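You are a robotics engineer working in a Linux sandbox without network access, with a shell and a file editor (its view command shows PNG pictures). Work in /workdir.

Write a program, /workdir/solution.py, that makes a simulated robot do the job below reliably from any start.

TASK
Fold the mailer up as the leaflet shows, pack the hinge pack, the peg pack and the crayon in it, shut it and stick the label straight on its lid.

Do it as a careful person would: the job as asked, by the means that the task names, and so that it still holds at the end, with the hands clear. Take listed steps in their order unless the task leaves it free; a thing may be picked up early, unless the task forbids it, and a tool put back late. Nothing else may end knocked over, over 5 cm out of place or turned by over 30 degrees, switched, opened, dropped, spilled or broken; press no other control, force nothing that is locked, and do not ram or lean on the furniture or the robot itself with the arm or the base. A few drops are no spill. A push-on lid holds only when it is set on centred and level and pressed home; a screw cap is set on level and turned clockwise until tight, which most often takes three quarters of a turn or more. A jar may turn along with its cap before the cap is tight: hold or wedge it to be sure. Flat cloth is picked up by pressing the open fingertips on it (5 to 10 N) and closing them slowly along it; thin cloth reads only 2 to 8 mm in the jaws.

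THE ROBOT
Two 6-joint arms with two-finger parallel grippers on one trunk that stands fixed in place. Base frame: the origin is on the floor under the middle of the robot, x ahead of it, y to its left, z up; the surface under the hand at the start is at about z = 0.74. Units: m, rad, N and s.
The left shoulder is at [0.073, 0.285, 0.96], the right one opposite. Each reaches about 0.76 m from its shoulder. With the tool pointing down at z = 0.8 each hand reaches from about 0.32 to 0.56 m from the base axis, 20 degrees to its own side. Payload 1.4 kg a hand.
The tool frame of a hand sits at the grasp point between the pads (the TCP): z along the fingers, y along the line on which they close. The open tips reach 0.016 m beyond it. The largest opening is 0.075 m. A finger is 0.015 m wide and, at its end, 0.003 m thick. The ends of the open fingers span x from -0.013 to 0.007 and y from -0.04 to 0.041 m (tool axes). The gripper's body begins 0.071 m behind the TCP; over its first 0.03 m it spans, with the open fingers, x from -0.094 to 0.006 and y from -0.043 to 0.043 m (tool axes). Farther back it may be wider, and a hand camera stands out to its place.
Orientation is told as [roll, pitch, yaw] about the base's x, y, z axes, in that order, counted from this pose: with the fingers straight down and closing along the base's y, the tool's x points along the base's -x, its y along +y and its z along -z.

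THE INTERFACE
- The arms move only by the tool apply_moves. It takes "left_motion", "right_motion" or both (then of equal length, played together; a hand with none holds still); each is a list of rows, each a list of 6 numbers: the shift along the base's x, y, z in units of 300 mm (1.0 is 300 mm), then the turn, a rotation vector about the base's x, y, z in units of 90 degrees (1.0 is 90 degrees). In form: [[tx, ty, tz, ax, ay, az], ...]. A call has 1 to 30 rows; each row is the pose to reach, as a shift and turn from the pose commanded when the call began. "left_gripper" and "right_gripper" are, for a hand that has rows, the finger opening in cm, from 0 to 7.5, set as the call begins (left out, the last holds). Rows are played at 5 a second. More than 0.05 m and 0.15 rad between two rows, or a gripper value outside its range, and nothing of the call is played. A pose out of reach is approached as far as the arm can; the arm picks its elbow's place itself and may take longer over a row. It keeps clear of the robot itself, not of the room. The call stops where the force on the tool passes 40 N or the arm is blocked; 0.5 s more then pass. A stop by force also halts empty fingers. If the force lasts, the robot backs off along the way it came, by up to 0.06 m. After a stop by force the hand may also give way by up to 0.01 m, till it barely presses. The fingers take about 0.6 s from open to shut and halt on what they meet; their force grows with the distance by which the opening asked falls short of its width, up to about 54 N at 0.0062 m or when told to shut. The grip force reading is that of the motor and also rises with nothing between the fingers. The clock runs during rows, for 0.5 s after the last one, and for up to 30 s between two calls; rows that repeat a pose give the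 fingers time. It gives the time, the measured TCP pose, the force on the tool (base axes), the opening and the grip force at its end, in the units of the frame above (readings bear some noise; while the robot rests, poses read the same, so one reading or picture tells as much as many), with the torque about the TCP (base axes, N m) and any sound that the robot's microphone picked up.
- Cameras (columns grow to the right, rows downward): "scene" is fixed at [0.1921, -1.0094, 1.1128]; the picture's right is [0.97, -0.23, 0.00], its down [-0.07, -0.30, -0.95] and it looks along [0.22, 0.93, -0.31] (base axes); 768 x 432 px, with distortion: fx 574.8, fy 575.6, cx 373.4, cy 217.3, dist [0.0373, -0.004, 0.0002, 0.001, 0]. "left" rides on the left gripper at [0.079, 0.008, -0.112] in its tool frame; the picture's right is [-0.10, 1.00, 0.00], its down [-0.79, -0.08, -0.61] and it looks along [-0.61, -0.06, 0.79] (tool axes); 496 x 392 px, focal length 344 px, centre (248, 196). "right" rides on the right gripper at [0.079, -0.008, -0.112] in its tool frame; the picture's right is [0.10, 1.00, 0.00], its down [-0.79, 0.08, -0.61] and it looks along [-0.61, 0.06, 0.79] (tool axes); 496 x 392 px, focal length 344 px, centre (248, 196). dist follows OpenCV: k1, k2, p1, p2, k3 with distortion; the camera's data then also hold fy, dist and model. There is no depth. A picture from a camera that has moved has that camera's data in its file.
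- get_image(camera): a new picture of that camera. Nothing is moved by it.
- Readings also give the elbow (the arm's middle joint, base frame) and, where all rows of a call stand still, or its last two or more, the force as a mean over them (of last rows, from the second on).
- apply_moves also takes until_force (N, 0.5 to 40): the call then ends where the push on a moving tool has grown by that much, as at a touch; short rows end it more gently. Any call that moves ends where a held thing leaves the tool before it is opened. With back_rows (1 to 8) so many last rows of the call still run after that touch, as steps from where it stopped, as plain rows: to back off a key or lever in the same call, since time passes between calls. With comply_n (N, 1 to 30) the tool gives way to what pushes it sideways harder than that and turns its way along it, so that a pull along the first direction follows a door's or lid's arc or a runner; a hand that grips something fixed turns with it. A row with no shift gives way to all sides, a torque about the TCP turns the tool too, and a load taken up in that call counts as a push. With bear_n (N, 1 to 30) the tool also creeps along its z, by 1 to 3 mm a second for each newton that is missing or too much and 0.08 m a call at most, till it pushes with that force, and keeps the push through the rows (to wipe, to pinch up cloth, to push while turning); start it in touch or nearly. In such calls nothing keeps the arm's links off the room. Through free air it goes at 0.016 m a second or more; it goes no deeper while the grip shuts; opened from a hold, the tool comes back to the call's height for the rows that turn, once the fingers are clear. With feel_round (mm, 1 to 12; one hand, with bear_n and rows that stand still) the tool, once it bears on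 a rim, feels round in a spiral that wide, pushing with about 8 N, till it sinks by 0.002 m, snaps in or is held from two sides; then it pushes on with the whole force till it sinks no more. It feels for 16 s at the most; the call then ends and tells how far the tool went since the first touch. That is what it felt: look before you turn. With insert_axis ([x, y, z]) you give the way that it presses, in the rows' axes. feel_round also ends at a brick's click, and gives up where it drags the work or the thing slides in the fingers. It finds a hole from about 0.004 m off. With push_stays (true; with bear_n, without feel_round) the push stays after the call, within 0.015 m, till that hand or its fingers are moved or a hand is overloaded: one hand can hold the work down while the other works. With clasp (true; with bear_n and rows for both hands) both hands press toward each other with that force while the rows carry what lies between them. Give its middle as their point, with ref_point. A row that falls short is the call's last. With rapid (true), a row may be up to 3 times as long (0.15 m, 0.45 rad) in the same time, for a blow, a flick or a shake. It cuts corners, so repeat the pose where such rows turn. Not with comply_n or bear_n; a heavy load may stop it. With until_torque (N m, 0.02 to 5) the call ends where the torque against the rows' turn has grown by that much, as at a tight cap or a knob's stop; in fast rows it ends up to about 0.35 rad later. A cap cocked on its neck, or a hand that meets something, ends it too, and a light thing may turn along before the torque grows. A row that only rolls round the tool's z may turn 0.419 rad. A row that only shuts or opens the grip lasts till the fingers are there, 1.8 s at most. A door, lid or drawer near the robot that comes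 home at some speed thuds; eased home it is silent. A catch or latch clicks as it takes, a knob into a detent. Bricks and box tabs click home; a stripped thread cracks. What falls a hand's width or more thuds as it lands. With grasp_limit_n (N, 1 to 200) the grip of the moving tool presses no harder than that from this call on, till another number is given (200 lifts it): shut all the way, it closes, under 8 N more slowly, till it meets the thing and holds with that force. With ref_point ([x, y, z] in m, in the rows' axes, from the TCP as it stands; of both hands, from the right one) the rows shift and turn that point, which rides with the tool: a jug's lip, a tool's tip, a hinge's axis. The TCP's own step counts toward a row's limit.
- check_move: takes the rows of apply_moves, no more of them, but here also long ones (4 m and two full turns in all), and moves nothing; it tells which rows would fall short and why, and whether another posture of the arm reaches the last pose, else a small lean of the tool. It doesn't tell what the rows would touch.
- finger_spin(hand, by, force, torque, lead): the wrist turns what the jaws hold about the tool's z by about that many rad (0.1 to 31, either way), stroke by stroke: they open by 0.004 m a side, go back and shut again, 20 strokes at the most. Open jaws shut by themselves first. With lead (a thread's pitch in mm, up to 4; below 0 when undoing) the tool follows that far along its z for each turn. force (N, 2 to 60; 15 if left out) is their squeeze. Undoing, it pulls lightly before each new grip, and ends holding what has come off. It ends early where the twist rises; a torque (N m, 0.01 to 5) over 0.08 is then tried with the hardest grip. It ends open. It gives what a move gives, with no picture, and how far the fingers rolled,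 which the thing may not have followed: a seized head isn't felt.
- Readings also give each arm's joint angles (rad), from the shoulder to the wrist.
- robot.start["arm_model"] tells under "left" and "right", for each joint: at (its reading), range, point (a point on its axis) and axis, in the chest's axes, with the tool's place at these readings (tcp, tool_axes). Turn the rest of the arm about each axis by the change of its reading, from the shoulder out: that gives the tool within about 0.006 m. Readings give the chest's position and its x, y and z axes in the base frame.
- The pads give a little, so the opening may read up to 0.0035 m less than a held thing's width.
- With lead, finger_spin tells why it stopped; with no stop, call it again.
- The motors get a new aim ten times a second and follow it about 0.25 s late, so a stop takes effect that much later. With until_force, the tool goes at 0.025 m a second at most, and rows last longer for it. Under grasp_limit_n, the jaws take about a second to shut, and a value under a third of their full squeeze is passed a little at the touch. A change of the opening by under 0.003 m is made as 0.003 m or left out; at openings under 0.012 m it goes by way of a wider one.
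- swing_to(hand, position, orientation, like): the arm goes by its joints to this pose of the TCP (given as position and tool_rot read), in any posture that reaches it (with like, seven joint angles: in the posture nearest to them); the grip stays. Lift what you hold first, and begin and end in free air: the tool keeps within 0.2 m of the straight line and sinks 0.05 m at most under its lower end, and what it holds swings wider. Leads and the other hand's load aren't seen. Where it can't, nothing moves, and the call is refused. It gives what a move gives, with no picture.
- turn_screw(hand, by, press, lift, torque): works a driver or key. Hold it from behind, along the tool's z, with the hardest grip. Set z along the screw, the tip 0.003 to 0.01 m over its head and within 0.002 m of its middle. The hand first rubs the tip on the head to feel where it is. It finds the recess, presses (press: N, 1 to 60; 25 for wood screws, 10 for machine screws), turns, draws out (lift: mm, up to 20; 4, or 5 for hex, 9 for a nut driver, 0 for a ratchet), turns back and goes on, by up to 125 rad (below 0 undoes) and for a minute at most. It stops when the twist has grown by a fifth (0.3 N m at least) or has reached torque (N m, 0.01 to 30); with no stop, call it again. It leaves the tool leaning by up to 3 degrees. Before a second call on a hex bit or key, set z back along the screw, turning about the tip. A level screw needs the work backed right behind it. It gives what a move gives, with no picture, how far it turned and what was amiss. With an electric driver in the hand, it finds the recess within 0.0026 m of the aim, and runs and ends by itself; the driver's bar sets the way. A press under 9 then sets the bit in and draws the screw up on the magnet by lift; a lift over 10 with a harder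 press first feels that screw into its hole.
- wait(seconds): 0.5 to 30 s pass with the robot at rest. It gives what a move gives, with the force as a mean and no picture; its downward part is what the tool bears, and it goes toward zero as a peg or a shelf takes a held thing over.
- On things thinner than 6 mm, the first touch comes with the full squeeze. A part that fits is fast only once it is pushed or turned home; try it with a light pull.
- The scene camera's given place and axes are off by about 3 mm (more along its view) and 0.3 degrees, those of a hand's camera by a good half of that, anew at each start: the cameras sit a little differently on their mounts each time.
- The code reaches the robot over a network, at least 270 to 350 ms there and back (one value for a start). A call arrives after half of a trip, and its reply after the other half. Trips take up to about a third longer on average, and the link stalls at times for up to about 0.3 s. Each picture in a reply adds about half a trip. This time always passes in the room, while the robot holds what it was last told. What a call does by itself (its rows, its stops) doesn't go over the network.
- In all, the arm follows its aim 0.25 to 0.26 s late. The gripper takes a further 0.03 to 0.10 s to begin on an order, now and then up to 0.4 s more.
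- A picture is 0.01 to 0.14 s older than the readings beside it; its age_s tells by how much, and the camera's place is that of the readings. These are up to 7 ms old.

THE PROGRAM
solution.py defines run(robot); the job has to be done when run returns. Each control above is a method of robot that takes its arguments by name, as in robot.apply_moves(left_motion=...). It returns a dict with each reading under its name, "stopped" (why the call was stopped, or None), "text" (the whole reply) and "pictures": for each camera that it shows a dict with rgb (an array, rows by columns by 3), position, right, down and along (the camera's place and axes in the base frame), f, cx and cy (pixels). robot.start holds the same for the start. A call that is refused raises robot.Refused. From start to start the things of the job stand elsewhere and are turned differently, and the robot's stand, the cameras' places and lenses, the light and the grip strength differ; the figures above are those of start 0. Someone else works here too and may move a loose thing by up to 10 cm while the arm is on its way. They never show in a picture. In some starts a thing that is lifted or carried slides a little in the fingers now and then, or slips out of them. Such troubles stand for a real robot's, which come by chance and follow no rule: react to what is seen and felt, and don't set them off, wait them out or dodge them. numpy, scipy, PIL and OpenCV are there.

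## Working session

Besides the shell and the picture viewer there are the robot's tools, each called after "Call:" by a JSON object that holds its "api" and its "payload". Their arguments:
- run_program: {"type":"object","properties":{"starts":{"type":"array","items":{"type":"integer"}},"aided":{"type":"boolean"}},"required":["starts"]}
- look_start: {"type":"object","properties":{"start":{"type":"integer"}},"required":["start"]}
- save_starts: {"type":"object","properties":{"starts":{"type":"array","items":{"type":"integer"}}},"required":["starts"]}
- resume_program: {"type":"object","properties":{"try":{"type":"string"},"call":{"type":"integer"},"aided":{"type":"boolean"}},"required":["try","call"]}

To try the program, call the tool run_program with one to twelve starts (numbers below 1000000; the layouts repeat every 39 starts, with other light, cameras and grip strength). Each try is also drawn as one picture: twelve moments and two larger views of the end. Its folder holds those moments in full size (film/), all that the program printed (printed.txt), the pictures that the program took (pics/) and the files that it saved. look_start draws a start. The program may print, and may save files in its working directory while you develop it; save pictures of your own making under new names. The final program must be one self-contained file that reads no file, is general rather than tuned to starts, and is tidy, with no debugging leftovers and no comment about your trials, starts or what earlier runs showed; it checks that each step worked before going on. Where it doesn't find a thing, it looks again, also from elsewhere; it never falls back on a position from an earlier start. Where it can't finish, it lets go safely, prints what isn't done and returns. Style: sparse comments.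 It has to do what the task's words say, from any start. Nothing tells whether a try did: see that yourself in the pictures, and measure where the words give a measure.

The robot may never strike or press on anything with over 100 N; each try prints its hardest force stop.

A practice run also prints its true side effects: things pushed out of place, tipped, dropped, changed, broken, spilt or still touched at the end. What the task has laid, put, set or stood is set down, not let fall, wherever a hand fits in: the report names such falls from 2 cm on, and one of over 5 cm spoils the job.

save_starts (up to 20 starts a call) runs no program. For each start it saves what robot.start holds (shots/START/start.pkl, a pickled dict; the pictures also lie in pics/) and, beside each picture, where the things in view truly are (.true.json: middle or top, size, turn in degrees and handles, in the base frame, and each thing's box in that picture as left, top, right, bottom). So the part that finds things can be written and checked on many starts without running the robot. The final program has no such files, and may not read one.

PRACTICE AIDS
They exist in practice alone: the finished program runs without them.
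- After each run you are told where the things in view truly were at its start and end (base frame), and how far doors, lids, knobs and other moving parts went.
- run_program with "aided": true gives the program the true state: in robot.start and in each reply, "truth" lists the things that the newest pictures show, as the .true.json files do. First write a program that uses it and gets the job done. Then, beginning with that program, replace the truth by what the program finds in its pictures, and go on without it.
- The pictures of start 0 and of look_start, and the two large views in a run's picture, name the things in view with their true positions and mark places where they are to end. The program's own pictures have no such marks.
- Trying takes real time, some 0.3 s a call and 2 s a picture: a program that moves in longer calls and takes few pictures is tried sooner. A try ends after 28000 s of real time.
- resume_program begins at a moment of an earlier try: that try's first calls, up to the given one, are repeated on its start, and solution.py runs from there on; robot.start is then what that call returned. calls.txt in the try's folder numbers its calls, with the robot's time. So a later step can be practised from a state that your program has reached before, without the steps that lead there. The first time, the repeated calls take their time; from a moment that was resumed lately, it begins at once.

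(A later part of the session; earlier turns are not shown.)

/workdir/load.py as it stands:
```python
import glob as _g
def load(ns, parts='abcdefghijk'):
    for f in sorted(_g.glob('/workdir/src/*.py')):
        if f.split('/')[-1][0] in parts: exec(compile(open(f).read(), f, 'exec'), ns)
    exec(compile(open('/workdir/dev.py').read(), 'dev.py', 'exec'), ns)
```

```bash
cd /workdir && cat src/b_model.py src/d_job.py src/da_survey.py src/db_carry.py
```

```text
# The blank lies in the box frame: origin on the table under the middle of the base, x to the right, y toward the lid.
CARD = 3.
BASE_X, BASE_Y = 98.3, 54.1
WALL = 57.4
EAR_X, EAR = 94.9, 49.1
TOP_X, INNER_X, EDGE_X = 156.4, 163.1, 219.5
LID_X, LID_Y, TUCK_Y, END_Y = 87., 112.1, 216.8, 268.


def rectangle(x0, x1, y0, y1):
    return [(x0, y0), (x1, y0), (x1, y1), (x0, y1)]


def make_panels():
    """name -> (parent, point on the crease, axis about which it folds up, outline)"""
    def both(half):
        return half + [(-x, y) for x, y in half[::-1]]

    panels = {
        'base': (None, (0, 0), EX, rectangle(-BASE_X, BASE_X, -BASE_Y, BASE_Y)),
        'front': ('base', (0, -BASE_Y), -EX, rectangle(-EAR_X, EAR_X, -BASE_Y - WALL, -BASE_Y)),
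        'back': ('base', (0, BASE_Y), EX, rectangle(-EAR_X, EAR_X, BASE_Y, LID_Y)),
        'lid': ('back', (0, LID_Y), EX, rectangle(-LID_X, LID_X, LID_Y, TUCK_Y)),
        'tuck': ('lid', (0, TUCK_Y), EX, both([(82, TUCK_Y), (82, 248), (76, 262), (62, END_Y)])),
    }
    for s in (-1, 1):
        def side(parent, x, outline):
            return parent, (s * x, 0), -s * EY, [(s * u, v) for u, v in outline]
        ear = [(EAR_X, 57), (141, 57.5), (144, 60), (144, 94), (120, 108), (EAR_X, 110)]
        panels['outer', s] = side('base', BASE_X, rectangle(BASE_X, TOP_X, -55.5, 55.5))
        panels['top', s] = side(('outer', s), TOP_X, rectangle(TOP_X, INNER_X, -52, 52))
        panels['inner', s] = side(('top', s), INNER_X, [(INNER_X, -52), (EDGE_X, -49), (EDGE_X, 49), (INNER_X, 52)])
        panels['front ear', s] = side('front', EAR_X, [(x, -y) for x, y in ear])
        panels['back ear', s] = side('back', EAR_X, ear)
        panels['wing', s] = side('lid', LID_X, [(LID_X, 114), (110, 122), (125, 140), (135.5, 160), (135.5, 192),
                                                (LID_X, 208)])
    return panels


PANELS = make_panels()
OUTLINES = [outline for _, _, _, outline in PANELS.values()]
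SLOTS = [rectangle(sx * 89.4, sx * 93.8, sy * 17, sy * 40) for sx in (-1, 1) for sy in (-1, 1)]


def fold(angles):
    """name -> (R, t): what carries each panel from the flat blank to its folded place."""
    placed = {None: (np.eye(3), np.zeros(3))}
    for name, (parent, (x, y), axis, _) in PANELS.items():
        R, t = placed[parent]
        Q, pivot = turn(axis, angles.get(name, 0.)), vec(x, y, CARD / 2)
        placed[name] = (R @ Q, t + R @ (pivot - Q @ pivot))
    del placed[None]
    return placed


class Stance:
    """One hand's attitude at the box. x counts outward on that hand's own side."""

    def __init__(self, job, side, lean, camera, jaw):
        self.hand = HAND[side]
        self.arm = job.rig.arm[self.hand]
        R, self.origin = placed(job.spot)
        self.axes = R * vec(side, 1, 1)
        self.R = tool_axes(self.axes @ lean, self.axes @ camera)
        across = self.R[:, 1] * np.sign(self.R[:, 1] @ self.axes @ jaw)
        self.reach = TIP + self.R.T @ across * np.linalg.norm(jaw)

    def __call__(self, x, y, z, force=None, offset=(0, 0, 0)):
        """The pose with the fingertip at (x, y, z), pushing with `force` at `offset` from there."""
        tip = self.origin + self.axes @ vec(x, y, z)
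        p = tip - self.R @ self.reach
        if force is None:
            return p, self.R
        return self.arm.loaded(p, self.R, self.axes @ force, tip + self.axes @ offset)

    def where(self):
        return self.axes.T @ (self.arm.p + self.arm.R @ self.reach - self.origin)


def hand_points(opening):
    """Points on a hand's fingers, body, wrist and camera, in its tool frame."""
    blocks = (((-94, 6), (-43, 43), (-101, -60)), ((-125, -15), (-29, 29), (-200, -140)), ((74, 104), (-20, 20), (-136, -106)))
    finger = ((7, 16, 3), (-3, 16, 3), (-21, -5, 6), (7, -5, 6), (-40, -24, 13), (7, -30, 15), (-60, -40, 18))
    return np.vstack([np.array(np.meshgrid(*[np.linspace(*r, 3) for r in block])).reshape(3, -1).T for block in blocks] +
                     [[(x, s * min(opening / 2 + thick, 43), z) for x, z, thick in finger for s in (-1, 0, 1)]])


def distance(points, spot, size):
    """How far points are from a block that stands on the table; below 0 inside it."""
    R, t = placed(spot)
    beyond = abs((points - t) @ R) - size * vec(.5, .5, 1)
    return np.linalg.norm(np.maximum(beyond, 0), axis=-1) + np.minimum(beyond.max(-1), 0)


class Job:
    """What all steps share: the arms, the cameras, the mailer's spot and fold angles, and the blocks around it."""

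    def __init__(self, robot):
        self.rig = Rig(robot)
        self.calibration = Calibration(self.rig)
        self.spot, self.angles = vec(0, 0, -90), {}
        self.blocks = {'platform': (vec(0, 0, 0), vec(326, 900, 118))}

    @property
    def R(self):
        return placed(self.spot)[0]

    @property
    def t(self):
        return placed(self.spot)[1]

    def stance(self, side, lean, camera=-EY, jaw=(0, 0, 0)):
        return Stance(self, side, vec(*lean), vec(*camera), vec(*jaw))

    def go(self, tag='', grip=None, **paths):
        options = {k: paths.pop(k) for k in list(paths) if k not in HANDS}
        self.rig.robot.tag = tag
        return self.rig.move(paths, grip=grip, **options)

    def run(self, stance, path, tag='', grip=None, **options):
        self.rig.robot.tag = tag
        return self.rig.move({stance.hand: path}, grip=None if grip is None else {stance.hand: grip}, **options)

    def room(self, poses, opening, but=()):
        """The least gap between a hand at these poses and the blocks."""
        points = np.array([hand_points(opening) @ R.T + p for p, R in poses])
        return min(distance(points, *block).min() for name, block in self.blocks.items() if name not in but)

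    def ease(self, side, poses, opening=0, but=()):
        """Up to 10 for poses that the arm reaches with room to spare, below 0 if it does not."""
        return min(self.rig.arm[HAND[side]].slack(*poses), self.room(poses, opening, but) / 1.5, 10)

    def easiest(self, side, choices, poses, opening=0, enough=10):
        """The first choice whose poses are easy, else the easiest."""
        choice = max(choices, key=lambda c: min(self.ease(side, poses(c), opening), enough))
        self.rig.robot.log('   choice', choice, round(self.ease(side, poses(choice), opening)))
        return choice

    def view(self, camera):
        picture = self.rig.robot.get_image(camera=camera)['pictures'][camera]
        view = View(picture, camera, self.rig.arm[camera].q if camera in HANDS else None)
        view.place, view.axes = self.calibration.camera(view)
        return view

    def rise(self, hand, height):
        """The hand's present pose, raised till its tips are at least at this height."""
        arm = self.rig.arm[hand]
        return arm.aim[0] + EZ * max(0, TABLE + height - (arm.aim[0] + arm.aim[1] @ TIP)[2]), arm.aim[1]

    def way(self, side, pose, height, opening=40, but=()):
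        """Poses that take a hand to `pose` with its tips at least this high, if need be round the open lid."""
        arm = self.rig.arm[HAND[side]]
        start, end = self.rise(HAND[side], height), (pose[0] + EZ * max(0, TABLE + height - (pose[0] + pose[1] @ TIP)[2]), pose[1])
        gates = [[(self.t + self.R @ vec(side * x, y, height) - R @ TIP, R)]
                 for x, y in ((150, -35), (240, -30), (300, 20)) for R in (start[1], end[1])]

        def through(stops):
            stops = [start] + stops + [end]
            return [start] + [step for a, b in zip(stops, stops[1:]) for step in arm.between(a, b) + [b]]

        def ease(path):
            halves = [((a[0] + b[0]) / 2, a[1]) for a, b in zip(path, path[1:])]
            return min(self.room(path[1:-1] + halves[1:-1], opening, but), 2 * arm.slack(*path[2:-1:2]) + 8, 16)

        return max(map(through, [[]] + gates * ('lid' in self.blocks)), key=ease) + [pose]

    @staticmethod
    def aloft(side, x, y, z, lean=(0, 0), yaw=0.):
        """A pose over the table. y, the lean's y and the yaw count outward on that hand's side."""
        mirror = vec(1, -side, 1)
        R = tool_axes(vec(*lean, 1) * mirror, -vec(cos(yaw), sin(yaw), 0) * mirror)
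        return vec(x, y, TABLE + z) * mirror - R @ TIP, R


SURVEY = [(280, 200, 250, (-.4, 0), 70), (280, 200, 240, (-.1, -.1), 50), (270, 320, 230, (-.1, 0), 0),
          (270, 240, 200, (-.4, .1), 0), (240, 300, 190, (-.2, .2), -40), (270, 340, 260, (-.1, -.2), -40),
          (350, 200, 200, (-.1, .1), -90), (310, 150, 210, (0, .1), -15)]
CLOSE_LOOKS = [(300, 190, 170, (-.05, .1), -30), (330, 200, 170, (0, .15), -75), (350, 130, 190, (-.2, 0), 30)]


def agreed(sightings):
    """Of (miss, spot, ...) sightings, the best one of the largest group that agrees on a place."""
    def support(one):
        return sum(1 / (.6 + s[0]) for s in sightings if np.linalg.norm(s[1][:2] - one[1][:2]) < 25) - one[0]

    return max(sightings, key=support, default=None)


class Surveying(Job):
    def __init__(self, robot):
        super().__init__(robot)
        self.blank, self.wireframe = Blank(), Wireframe()

    def glance(self, *poses):
        """Pictures of both hands' cameras from each of these poses aloft."""
        views = []
        for pose in poses:
            paths = {hand: self.way(side, self.aloft(side, *pose), 110) for side, hand in HAND.items()}
            self.go('glance', grip={hand: 0 for hand in HANDS}, rest=2, **paths)
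            views += [self.view(hand) for hand in HANDS]
        return views

    def find_blank(self, views, moved=True):
        """Finds the flat blank, and calibrates the arms and cameras on it."""
        maps = [self.blank.match(view) for view in views]
        spot = spot_of(best(sum(ndimage.maximum_filter(m, (3, 11, 11), mode='wrap') + .2 * m for m in maps)))
        near = (abs(wrap(YAWS - spot[2])) < 11)[:, None, None] & (np.linalg.norm(GROUND[..., :2] - spot[:2], axis=2) < 55)
        sights = []
        for view, scores in zip(views, maps):
            own = spot_of(best(scores * near))
            fit, information = self.blank.align(view, *placed(own))
            if fit > .3:
                sights.append((view, own, information))
        self.rig.robot.log('   sights', ''.join(s[0].camera[0] for s in sights), 'of', len(views))
        if len(sights) < 2:
            return False
        self.spot = self.calibration.fit(spot, sights, moved or np.linalg.norm(spot - self.spot) > 12)
        for view in views:
            view.place, view.axes = self.calibration.camera(view)
        return True

    def survey(self):
        views = [self.view('scene')] + self.glance(*SURVEY) + [self.view('scene')]
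        if not self.find_blank(views):
            views += self.glance((380, 130, 200, (0, 0), 10), (300, 130, 160, (.1, 0), -30))
            if not self.find_blank(views):
                raise Trouble('the mailer was not found')
        patch = np.dstack(np.meshgrid(np.arange(-80, 81, 8.), np.arange(-100, 200, 8.), CARD)) @ self.R.T + self.t
        self.card = {}
        for camera in HANDS + ('scene',):
            seen = np.vstack([v.sample(np.dstack([v.light, v.red, v.yellow, v.brown]), patch) for v in views if v.camera == camera])
            self.card[camera] = np.median(seen[seen[..., 3] > .99][:, :3], 0)
        for name in SIZES:
            self.search(name, views)
        self.find_feeder(views)
        self.map_table(views)

    def sight(self, name, views):
        """Notes where the views show an item, if they do."""
        found = agreed([(miss + np.linalg.norm(placed(spot)[1] - view.place) / 1e3, spot, size) for view in views
                        for miss, spot, size in find_item(view, self.card[view.camera], name) if miss < 2.2])
        if found:
            self.blocks[name] = found[1:]
        return bool(found)

    def search(self, name, views=()):
        for pose in [None] + SURVEY[2::-1] + SURVEY[3:]:
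            if self.sight(name, views if pose is None else self.glance(pose) + [self.view('scene')]):
                return
        raise Trouble(f'the {name} was not found')

    def find_feeder(self, views):
        for pose in [None, (400, 300, 220, (-.2, 0), 20), (330, 330, 240, (-.2, 0), 45)]:
            views = views if pose is None else self.glance(pose) + [self.view('scene')]
            found = agreed([s for view in views for s in find_label(view, self.card[view.camera], FEEDER[2]) if s[0] < 1.8])
            if found:
                R, t = placed(found[1])
                self.blocks['label'] = found[1], LABEL + FEEDER * EZ
                self.blocks['feeder'] = np.r_[(t + R @ EX * 38)[:2], found[1][2]], FEEDER
                return
        raise Trouble('the label was not found')

    def map_table(self, views):
        """Finds the table's near edge, and what else than the known blocks stands on it."""
        bare = 0
        for view in views:
            light, red, yellow = view.colours(self.card[view.camera], 1.2)
            wood = (red > -.17) & (red < .1) & (yellow > -.13) & (yellow < .3) & (light > -.9)
            wood = cv2.morphologyEx(wood.astype(np.uint8), cv2.MORPH_OPEN, np.ones((5, 5))).astype(np.float32)
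            near = np.linalg.norm(GROUND - view.place, axis=2) < (750 if view.camera in HANDS else 1700)
            bare = bare + view.sample(wood, GROUND) * near
        parts = ndimage.label(ndimage.binary_opening(bare > .9, iterations=2))[0]
        bare = parts == np.bincount(parts[parts > 0]).argmax()
        x, y = GROUND[..., 0], GROUND[..., 1]
        beside = (abs(y[0]) < 480) & bare.any(0)
        slope, edge = theilslopes(x[bare.argmax(0), 0][beside], y[0, beside])[:2]
        self.inland = x - edge - slope * y
        known = np.min([distance(GROUND, *block) for name, block in self.blocks.items() if name != 'platform'], 0) < 45
        self.taken = ndimage.binary_opening(~bare & ~known & (self.inland > 60), iterations=1)
        self.taken |= np.maximum.accumulate(self.taken & (self.inland > 360), 0)


PACKING = {'hinge pack': -42, 'peg pack': 12, 'crayon': 54}
PACKING_LEAN = 29


class Carrying(Surveying):
    @staticmethod
    def holding(spot, lean, z):
        """The pose for an item at `spot`; the hand leans along its yaw, and has its camera on that side."""
        R, t = placed(spot)
        R = tool_axes(R @ vec(sin(lean), 0, cos(lean)), R @ EX)
        return t + z * EZ - R @ TIP, R

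    def grasp_ease(self, name, side, spot, lean):
        poses = [self.holding(spot, lean, z) for z in (4, 40, 85)]
        return self.ease(side, poses, self.blocks[name][1][1] + 24, but=[name])

    def grasps(self, name, leans):
        """Ways to take an item, as (ease, side, spot, lean), the easiest first."""
        spot = self.blocks[name][0]
        ways = [(side, spot + vec(0, 0, half), lean) for lean in leans for half in (0, 180)
                for side in sorted(HAND, key=lambda s: s * spot[1])]
        return sorted([(self.grasp_ease(name, *way), *way) for way in ways], key=lambda way: -way[0])

    def aside(self, side):
        hand = HAND[side]
        if -side * self.rig.arm[hand].tip[1] < 240:
            self.go('aside', **{hand: self.way(side, self.aloft(side, 290, 330, 170, (-.1, .1), -20), 110)})

    def travel(self, side, pose, tag, **options):
        """Takes one hand to a pose, above the things on the table and with the other hand aside."""
        self.aside(-side)
        return self.go(tag, **{HAND[side]: self.way(side, pose, 105)}, **options)

    def pick(self, name, leans):
        """Takes an item up. Returns (side, lean), or None if none of these leans can take it."""
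        for _ in range(6):
            ease, side, spot, lean = self.grasps(name, leans)[0]
            self.rig.robot.log('   grasp', name, round(ease), side, spot, lean)
            if ease < 2:
                return None
            hand, width = HAND[side], self.blocks[name][1][1]
            arm = self.rig.arm[hand]

            def watching(a, z):
                p, R = self.holding(spot, a, z)
                return p + placed(spot)[0] @ EX * (z - 80 + a) * .6, R

            view = self.easiest(side, [(a, z) for a in (0, 12, lean) for z in (90, 125)], lambda c: [watching(*c)], 75, 5)
            self.travel(side, watching(*view), 'over', grip={hand: 75}, grasp_limit_n=200, rest=2)
            if not self.sight(name, [self.view(hand)]):
                self.search(name)
                continue
            shift = self.blocks[name][0] - spot
            shift[2] = wrap(shift[2], 180)
            if np.linalg.norm(shift) > 20 or self.blocks[name][1][1] != width:
                continue
            spot = spot + shift
            self.go('near', {hand: min(75, width + 26)}, rest=1, **{hand: self.holding(spot, lean, 42)})
            self.view(hand)
            lag = (arm.aim[0] - arm.p) * vec(1, 1, 0)
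            p, R = self.holding(spot, lean, 4)
            if self.go('down', step=15, rest=1, retries=0, **{hand: (p + lag, R)}) and arm.tip[2] < TABLE + 13:
                self.go('grip', {hand: 0}, grasp_limit_n=18, rest=1)
                if abs(arm.width - width + 1.5) < 5 and self.carry(name, side, [self.rise(hand, 30)], 'lift'):
                    return side, lean
            self.go('open', {hand: min(75, width + 26)}, grasp_limit_n=200, **{hand: [arm.aim] * 3 + [self.rise(hand, 90)]})
        raise Trouble(f'the {name} could not be taken up')

    def carry(self, name, side, path, tag, **options):
        """Moves a hand with an item in it. False if the item is gone."""
        arm = self.rig.arm[HAND[side]]
        for _ in range(4):
            done = self.go(tag, retries=0, **{HAND[side]: path}, **options)
            if arm.width < self.blocks[name][1][1] - 7:
                return False
            if done:
                break
            path = self.rig.undone[HAND[side]]
        return True

    def set_down(self, name, side, lean, spot, floor=0., height=40, gap=20):
        """Carries the item to a spot, at this height, and sets it down. False if it is lost on the way."""
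        hand, size = HAND[side], self.blocks[name][1]
        arm = self.rig.arm[hand]
        path = self.way(side, self.holding(spot, lean, height), height, size[1], [name])
        if not self.carry(name, side, path, 'carry', step=30, rest=1):
            return False
        lag = (arm.aim[0] - arm.p) * vec(1, 1, 0)
        p, R = self.holding(spot, lean, floor + 2)
        if not self.carry(name, side, [(p + lag, R)], 'lower', step=14, rest=1):
            return False
        self.go('release', {hand: size[1] + gap}, grasp_limit_n=200, step=25, **{hand: [arm.aim] * 3 + [self.rise(hand, 100)]})
        self.blocks[name] = spot, size
        return True

    def parking(self, name, side, lean, needed):
        """A spot out of the way from which the item is easily packed."""
        here, base = self.blocks[name][0], self.rig.arm[HAND[side]].points[0]
        gap = np.min([distance(GROUND, *block) for other, block in self.blocks.items() if other != name] +
                     [ndimage.distance_transform_edt(~(needed | self.taken)) * CELL, self.inland + 15], 0)
        reach = np.linalg.norm((GROUND - base)[..., :2], axis=2)
        score = 4 * np.minimum(gap, 75) - .3 * np.linalg.norm(GROUND[..., :2] - here[:2], axis=2) - abs(reach - 400) / 2
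        score[(gap < 45) | (reach > 540) | (side * GROUND[..., 1] > 0)] = -np.inf
        spots = []
        while np.isfinite(score.max()) and len(spots) < 60:
            place = GROUND[best(score)][:2]
            score[np.linalg.norm(GROUND[..., :2] - place, axis=2) < 30] = -np.inf
            facing = np.degrees(np.arctan2(*(base[:2] - place)[::-1]))
            spots += [np.r_[place, facing + turned] for turned in (0, -35, 35, -70, 70)]
        for least in (9, 4):
            for spot in spots:
                if all(self.grasp_ease(name, side, spot, a) > least for a in {lean, PACKING_LEAN}):
                    return spot
        raise Trouble(f'there is no room to put the {name} aside')

    def put_aside(self, name, needed):
        for _ in range(4):
            taken = self.pick(name, (0, 15, -15, PACKING_LEAN, 42))
            if taken is None:
                break
            if self.set_down(name, *taken, self.parking(name, *taken, needed), height=100 if name == 'crayon' else 45):
                return
        raise Trouble(f'the {name} could not be put aside')
```

```bash
cd /workdir && cat dev.py exp.py solution.py; cat sm lg; cat pp.py
```

```text
# development hooks: exec'd after the src parts
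import os, pickle, time, glob
np.set_printoptions(precision=1, suppress=True, linewidth=220)
SHORT = {'front wall':'front','back wall':'back','lid':'lid','tuck flap':'tuck','outer wall':'outer','wall top':'top','inner wall':'inner','lid wing':'wing','front ear':'front ear','back ear':'back ear'}
def tname(n):
    w = n.split()[1:]
    if w[0] in HANDS: return (SHORT[' '.join(w[1:])], -1 if w[0]=='left' else 1)
    return SHORT[' '.join(w)]
def abbr(k): return k[0].upper() if isinstance(k,str) else ''.join(w[0] for w in k[0].split())+'LR'[k[1]>0]
class Spy:
    """wraps the robot: logs, keeps truth"""
    def __init__(s, robot, n=0):
        s.r=robot; s.start=robot.start; s.Refused=robot.Refused; s.n=n; s.T={}; s.seen=[]; s.tag=''; s.job=None
        s.f=open('log.txt','a'); s.rec=open('rec.pkl','ab'); s.note(robot.start); s.t0=time.time()
    def log(s,*a): print(*a,file=s.f,flush=True)
    def note(s,r):
        t=r.get('truth') or []
        if isinstance(t,dict): t=t['things']
        s.seen=[x['name'] for x in t]
        for x in t: s.T[x['name']]=x
    def angles(s): return {tname(n):x['now'] for n,x in s.T.items() if n.startswith('mailer') and 'now' in x}
    def box(s):
        m=s.T['mailer']; return turn(EZ,m['yaw']),vec(m['centre'][0]*1e3,m['centre'][1]*1e3,740)
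    def state(s):
        if 'mailer' not in s.T: return ''
        m=s.T['mailer']
        return ('' if 'mailer' in s.seen else '?')+f"M{m['centre'][0]*1e3:.0f},{m['centre'][1]*1e3:.0f},{m['yaw']:.0f}"+(f"t{m['tilt']}" if m.get('tilt') else '')+' '+' '.join(abbr(tname(n))+('' if n in s.seen else '?')+f"={x['now']:.0f}" for n,x in s.T.items() if n.startswith('mailer') and 'now' in x and abs(x['now'])>1.9)
    def __getattr__(s,name):
        f=getattr(s.r,name)
        def call(**k):
            r=f(**k); s.n+=1; s.note(r); j=s.job
            d=dict(n=s.n,name=name,tag=s.tag,T=dict(s.T),seen=s.seen,r={x:y for x,y in r.items() if x not in('pictures','text','truth')})
            if j is not None: d['aim']={h:a.aim for h,a in j.rig.arm.items()}; d['box']=(j.R,j.t)
            if name=='get_image':
                pickle.dump(dict(d,pic=r['pictures'][k['camera']],last={x:y for x,y in j.rig.reply.items() if x not in('pictures','text','truth')}),open(f"p{s.n:03d}_{k['camera']}.pkl",'wb'))
                s.log(s.n,'img',k['camera'],s.state())
            else:
                out=[]
                for h in HANDS:
                    if h+'_motion' not in k or j is None: continue
                    R=Rotation.from_euler('xyz',r[h+'_tool_rot']).as_matrix()@TOOL_DOWN; p=np.array(r[h+'_position'])*1e3
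                    p,R=j.rig.arm[h].true((p,R),np.array(r[h+'_joint angles'])[JOINTS]); a=j.rig.arm[h].aim; I=lambda v:','.join(f'{x:.0f}' for x in v)
                    out.append(f"{h[0].upper()}({I(j.R.T@(p+R@TIP-j.t))}) d({I(j.R.T@(p+R@TIP-a[0]-a[1]@TIP))}) F({I(j.R.T@r[h+'_force'])}) g{r[h+'_gripper_width']*1e3:.0f}")
                extra=[f'{x}: {r[x]}'[:160] for x in r if x not in KNOWN and not x.startswith('stopped') and 'allow' not in x and 'mean' not in x]
                st=re.sub(r'stopped in row (\d+) \((.)\w+ hand\): (the )?',r'STOP\1\2 ',r['stopped'] or '')[:48]
                if name!='swing_to': s.log(s.n,s.tag,f"t{r['t']:.0f}",*out,st,*[e.replace(' hand out of reach, approached as far as the arm can',' OUT OF REACH')[:30] for e in extra],s.state())
                pickle.dump(d,s.rec); s.rec.flush()
            s.tag=''
            return r
        return call
KNOWN={'stopped','stops so far','text','t','chest position','chest axes','pictures','truth','arm_model'}|{h+'_'+x for h in HANDS for x in('position','tool_rot','force','wrist_torque','gripper_width','grasp_force','joint angles','elbow')}
def save(job,name):
    spy=job.rig.robot; rig=job.rig
    d={k:v for k,v in job.__dict__.items() if k not in('rig','blank','wireframe','calibration','views')}; d['errors_']=job.calibration.errors
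    pickle.dump(dict(job=d,arms={h:a.__dict__ for h,a in rig.arm.items()},n=spy.n,T=spy.T,start={k:v for k,v in spy.start.items() if k in('arm_model','chest position')}),open(f'ck_{name}.pkl','wb'))
    spy.log(f'== {name} at call {spy.n}, real {time.time()-spy.t0:.0f}s')
def begin(robot,cls,run=None,name=None,n=None):
    if run is None:
        spy=Spy(robot); job=cls(spy); spy.job=job; return job
    c=pickle.load(open(f'/workdir/runs/{run}/ck_{name}.pkl','rb'))
    spy=Spy(robot,c['n']); spy.start=dict(robot.start,**c['start']); spy.T=dict(c['T'],**spy.T)
    job=cls(spy); spy.job=job; job.__dict__.update(c['job']); job.calibration.errors=job.errors_; job.calibration.adopt(job.errors_)
    for h,a in job.rig.arm.items():
        a.__dict__.update(c['arms'][h])
        if 'sent' not in c['arms'][h]: a.sent=a.aim
    if n: spy.n=n; job.rig.read(robot.start); [job.rig.halt(h) for h in HANDS]
    return job
def known_errors(j,start):
    for h,e in pickle.load(open(f'/workdir/v/errors_{start}.pkl','rb')).items():
        a=j.rig.arm[h]; a.offset,a.sag,a.stand,a.mount=e; a.aim=a.true(a.sent,a.q)
    j.rig.read(j.rig.reply)

# ---- hand geometry, for the dry run and the viewer
FINGER=np.array([(7,16),(-3,16),(-13,3),(-40,-24),(-60,-40),(-90,-55),(-94,-71),(6,-71)],float)
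def thick(z): return np.interp(z,[-71,-65,-5,16],[27,27,6,3])
def boxpts(x0,x1,y0,y1,z0,z1): return np.array([(x,y,z) for x in(x0,x1) for y in(y0,y1) for z in(z0,z1)],float)
def hand_parts(w):
    parts={}
    for sg in(-1,1):
        for nm,idx in (('tip',[0,1,2,-1]),('fin',None)):
            F=np.array([(7,16),(-3,16),(-13,3),(-21,-5),(7,-5)],float) if nm=='tip' else np.array([(7,-5),(-21,-5),(-40,-24),(-60,-40),(-60,-71),(6,-71)],float)
            parts[nm+'-+'[sg>0]]=np.array([(x,sg*min(w/2+t,43),z) for x,z in F for t in(0,thick(z))])
    parts['body']=boxpts(-94,6,-43,43,-101,-60)
    parts['motor']=boxpts(-72,-15,-29,29,-190,-90); parts['wrist']=boxpts(-125,-60,-29,29,-200,-140)
    parts['boom']=boxpts(-15,80,-6,6,-128,-116); parts['cam']=boxpts(74,104,-20,20,-136,-106)
    return parts
def hull_dist(A,B):
    from scipy.optimize import nnls
    M=(A[:,None]-B[None]).reshape(-1,3); W=1e4
    x,_=nnls(np.vstack([M.T,np.full(len(M),W)]),np.r_[0,0,0,W],maxiter=2000); return np.linalg.norm(M.T@x)
def panel_pts(angles,R,t):
    return {k:(np.c_[np.array(PANELS[k][3],float),np.full(len(PANELS[k][3]),1.5)]@Q.T+u)@R.T+t for k,(Q,u) in fold(angles).items()}
def world_parts(p,R,w): return {k:v@R.T+p for k,v in hand_parts(w).items()}
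def near(A,B,lim):
    ca,cb=A.mean(0),B.mean(0)
    if np.linalg.norm(ca-cb)>np.linalg.norm(A-ca,axis=1).max()+np.linalg.norm(B-cb,axis=1).max()+lim: return 99
    return hull_dist(A,B)
PLATFORM=boxpts(-200,163,-450,450,770,858)
def clearance(hands,angles,R,t,lim=8):
    H={h:world_parts(*x) for h,x in hands.items()}; P=panel_pts(angles,R,t); out={}
    for h in H:
        for k,A in H[h].items():
            if A[:,2].min()-740<lim and k[:3] not in('tip',): out[f'{h[0]}.{k}/table']=A[:,2].min()-740
            d=near(A,PLATFORM,20)
            if d<20: out[f'{h[0]}.{k}/platform']=d
            for n,B in P.items():
                if k[:3] in('tip','fin') and B[:,2].max()<745: continue
                d=near(A,B,lim)-1.5
                if d<lim: out[f'{h[0]}.{k}/{abbr(n)}']=d
    if len(H)==2:
        for k,A in H['left'].items():
            for k2,B in H['right'].items():
                d=near(A,B,20)
                if d<20: out[f'l.{k}/r.{k2}']=d
    return out
def draw(hands,angles,R,t,views=((0,0),(90,0),(0,90)),size=300,scale=.55,title=''):
    from scipy.spatial import ConvexHull
    faces=[(v,(110,160,205) if isinstance(k,str) else (130,190,225)) for k,v in panel_pts(angles,R,t).items()]
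    for h,x in hands.items():
        for k,A in world_parts(*x).items():
            c=ConvexHull(A,qhull_options='QJ')
            for sx,e in zip(c.simplices,c.equations): faces.append((A[sx],tuple(int(v*(.65+.35*abs(e[:3]@unit([.3,.5,.8])))) for v in((220,110,110) if h=='left' else (110,190,110)))))
    ims=[]
    for az,el in views:
        Q=R@turn(EZ,az); fwd=Q@vec(0,cos(el),-sin(el)); right=Q@EX; up=np.cross(right,fwd)
        im=np.full((size,size,3),255,np.uint8); c0=t+R@vec(0,20,0 if el>60 else 110)
        for v,col in sorted(faces,key=lambda f:-(f[0]@fwd).mean()+(1e4*-1 if f[0][:,2].max()<744 and el>0 else 0)):
            uv=np.round((np.c_[(v-c0)@right,-(v-c0)@up]*scale+size/2)*8).astype(np.int32)
            cv2.fillPoly(im,[uv],col,cv2.LINE_AA,3)
            if len(v)>3: cv2.polylines(im,[uv],True,(0,0,90),1,cv2.LINE_AA,3)
        ims.append(im)
    im=np.hstack(ims); cv2.putText(im,title,(3,12),0,.45,(0,0,0),1); return im
class Fake:
    class Refused(Exception): pass
    def __init__(s,start,c=(345,0,-90)):
        S=pickle.load(open(f'/workdir/shots/{start}/start.pkl','rb')); s.start=S; s.t=0
        s.arm={h:Arm(S['arm_model'][h],vec(0,0,960)) for h in HANDS}
        s.pose={h:(np.array(S[h+'_position'])*1e3,Rotation.from_euler('xyz',S[h+'_tool_rot']).as_matrix()@TOOL_DOWN) for h in HANDS}
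        s.w={h:75. for h in HANDS}; s.R=turn(EZ,c[2]); s.c=vec(c[0],c[1],740); s.angles={}; s.tag=''; s.ims=[]; s.n=0; s.check=True; s.Tt={}
    def log(s,*a):
        if 'level' not in a[0]: print(*a)
    def box(s): return s.R,s.c
    def state(s): return ""
    def hands(s): return {h:(*s.pose[h],s.w[h]) for h in HANDS}
    def reply(s):
        r=dict(s.start,t=s.t); del r['arm_model']
        for h in HANDS:
            p,R=s.pose[h]; r[h+'_position']=p/1e3; r[h+'_tool_rot']=Rotation.from_matrix(R@TOOL_DOWN).as_euler('xyz'); r[h+'_gripper_width']=s.w[h]/1e3; r[h+'_force']=[0,0,28]
        return r
    def apply_moves(s,**k):
        p0=dict(s.pose); worst={}; marg={}; s.n+=1
        for h in HANDS: s.w[h]=k.get(h+'_gripper',s.w[h]/10)*10
        N=len(k.get('left_motion') or k['right_motion'])
        for i in range(N):
            for h in HANDS:
                if h+'_motion' not in k: continue
                row=np.array(k[h+'_motion'][i]); s.pose[h]=(p0[h][0]+row[:3]*300,expm(row[3:]*np.pi/2)@p0[h][1])
                marg[h]=min(marg.get(h,9),s.arm[h].inverse(*s.pose[h])[1])
            if s.check:
                for x,d in clearance(s.hands(),s.angles,s.R,s.c).items(): worst[x]=min(worst.get(x,99),d)
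        s.t+=N*.2+.85
        print(s.n,s.tag,f't{s.t:.0f}',' '.join(f'{h[0]}:{np.degrees(m):.0f}' for h,m in marg.items()),' '.join(f'{x}={d:.0f}' for x,d in worst.items())); s.tag=''
        return s.reply()
    def wait(s,seconds): s.t+=seconds; return s.reply()
    def get_image(s,camera): return dict(pictures={camera:None})
    def snap(s,title='',**k): s.ims.append(draw(s.hands(),s.angles,s.R,s.c,title=title,**k))
def sheet(ims,out,cols=2):
    ims=list(ims)
    while len(ims)%cols: ims.append(np.full_like(ims[0],255))
    cv2.imwrite(out,np.vstack([np.hstack(ims[i:i+cols]) for i in range(0,len(ims),cols)]))

class Watch:
    """dev mixin: compares what the program believes with the truth; CHEAT lets the truth win"""
    def off(s): return getattr(s,'offset',np.zeros(3))
    def true_spot(s):
        m=s.rig.robot.T['mailer']; return vec(m['centre'][0]*1e3,m['centre'][1]*1e3,m['yaw'])+s.off()
    def aided(s): return 'mailer' in s.rig.robot.T
    def find_blank(s,views,moved=True):
        ok=super().find_blank(views,moved)
        if s.aided(): s.offset=s.off()+wrap(s.spot-s.true_spot()); s.rig.robot.log('   BLANK',s.spot,'offset',s.offset)
        return ok
    def sight(s,name,views):
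        ok=super().sight(name,views); T=s.rig.robot.T.get(name)
        if ok and T:
            e=s.blocks[name][0]-s.off()*(1,1,0)-(*np.array(T['centre'][:2])*1e3,T['yaw']); e[2]=wrap(e[2],180)
            if len(views)==1 or abs(e).max()>6: s.rig.robot.log('   SIGHT',name,e,s.blocks[name][1])
        return ok
    def look(s,*a,**k):
        before=s.spot.copy(),dict(s.angles); r=super().look(*a,**k); spy=s.rig.robot
        if s.aided():
            e=s.spot-s.true_spot(); e[2]=wrap(e[2]); spy.log('   LOOK err',e,'moved',s.spot-before[0],f'score {s.score:.2f}','!!!'*bool(abs(e).max()>3.5))
            pickle.dump(dict(n=spy.n,views=[(v.camera,v.place,v.axes) for v in s.views],before=before,truth=(s.true_spot(),spy.angles()),card=s.card),open(f'look_{spy.n:03d}.pkl','wb'))
            if CHEAT and abs(e).max()>5: s.spot=s.spot-e
        return r
    def measure(s,name,*a,**k):
        v=super().measure(name,*a,**k); spy=s.rig.robot
        if s.aided():
            t=spy.angles().get(name,0); spy.log('   MEASURE',abbr(name),f'{v:.0f} true {t:.0f}','!!!'*bool(abs(v-t)>6))
            if CHEAT and abs(v-t)>3: v=s.angles[name]=t
        else: spy.log('   MEASURE',abbr(name),f'{v:.0f}')
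        return v
    def report(s):
        spy=s.rig.robot
        if not s.aided(): return
        R,t=spy.box(); out=[]
        for n in list(SIZES)+['label']:
            T=spy.T[n]; out.append(f"{n[:5]}({','.join(f'{v:.0f}' for v in R.T@(np.array(T['centre'])*1e3-t))}) y{wrap(T['yaw']-spy.T['mailer']['yaw'],180):.0f} t{T['tilt']}")
        spy.log('   CHECK',*out)
CHEAT=False
CHEAT=True
class Exp(Watch,Labelling): pass
def script(j):
    r=j.rig.robot
    j.survey(); save(j,'survey')
    j.bring(True,j.look_at_blank); j.look_at_blank(CLOSE_LOOKS,False)
    j.back_ears()
    if j.spot[0]<376: j.raise_back(False)
    j.bring(False,lambda:j.look(sway=25)); save(j,'B')
    j.front_wall(); j.front_ears(); j.raise_back(True); save(j,'raised')
    j.side_walls(); save(j,'box')
    for n in PACKING: j.pack(n)
    save(j,'packed')
    j.shut(); save(j,'shut')
    j.label(); save(j,'done'); j.report()
import sys; sys.path.insert(0,'/workdir')
from load import load; load(globals())
exec(open('/workdir/exp.py').read())
def run(robot):
    import shutil,traceback; shutil.copytree('/workdir/src','src'); shutil.copy('/workdir/exp.py','exp.py')
    j=begin(robot,Exp,*globals().get('RESUME',()))
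    try: script(j)
    except Trouble as e: j.rig.robot.log('TROUBLE',e); print('TROUBLE',e)
    except Exception: j.rig.robot.log(traceback.format_exc()); print(traceback.format_exc()[-400:])
#!/bin/bash
# sm RUN: one-screen summary of each try
for d in /workdir/runs/$1*; do echo "## ${d##*/}: strokes $(grep -c stroke $d/log.txt) stops $(grep -c STOP $d/log.txt) reach $(grep -c 'OUT OF' $d/log.txt)"; grep -E '^==|MEASURE|!!!|TROUBLE|Error|clicks|CHECK' $d/log.txt | sed -E 's/== (\w+) at call ([0-9]+).*/[\1 \2]/; s/ +MEASURE //; s/ true /\//; s/ +/ /g' | tr '\n' ';' | cut -c1-${2:-700}; echo; done
#!/bin/bash
# lg run [from line] [cols]; hides the walls that are locked
for d in /workdir/runs/$1*; do echo $d; tail -n +${2:-1} $d/log.txt | sed -E 's/stopped in row [0-9]+ \([a-z]+ hand\): the held thing left the tool; the commanded pose is now the( measured one)?/LEFT/g' | if [ -z "$ALL" ]; then sed -E 's/ (t|i|o|fe|be)[LR]\??=(8[5-9]|9[0-5])//g'; else cat; fi | cut -c1-${3:-220}; done
import sys,pickle,glob,cv2,numpy as np
# p.py cols scale run:call ...
ims=[]
for a in sys.argv[3:]:
    run,ns=a.split(':')
    for n in ns.split(','):
        for f in glob.glob(f'/workdir/runs/{run}/p{int(n):03d}_*.pkl'):
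            im=np.ascontiguousarray(pickle.load(open(f,'rb'))['pic']['rgb'][...,::-1])
            if im.shape[1]>600: im=np.ascontiguousarray(im[30:422,150:646])
            cv2.putText(im,a.split(':')[0][-7:]+' '+n,(3,16),0,.55,(0,255,255),2); ims.append(cv2.resize(im,None,fx=float(sys.argv[2]),fy=float(sys.argv[2]),interpolation=cv2.INTER_AREA))
c=int(sys.argv[1])
while len(ims)%c: ims.append(ims[0]*0)
cv2.imwrite('/workdir/v/m.png',np.vstack([np.hstack(ims[i:i+c]) for i in range(0,len(ims),c)]))
```

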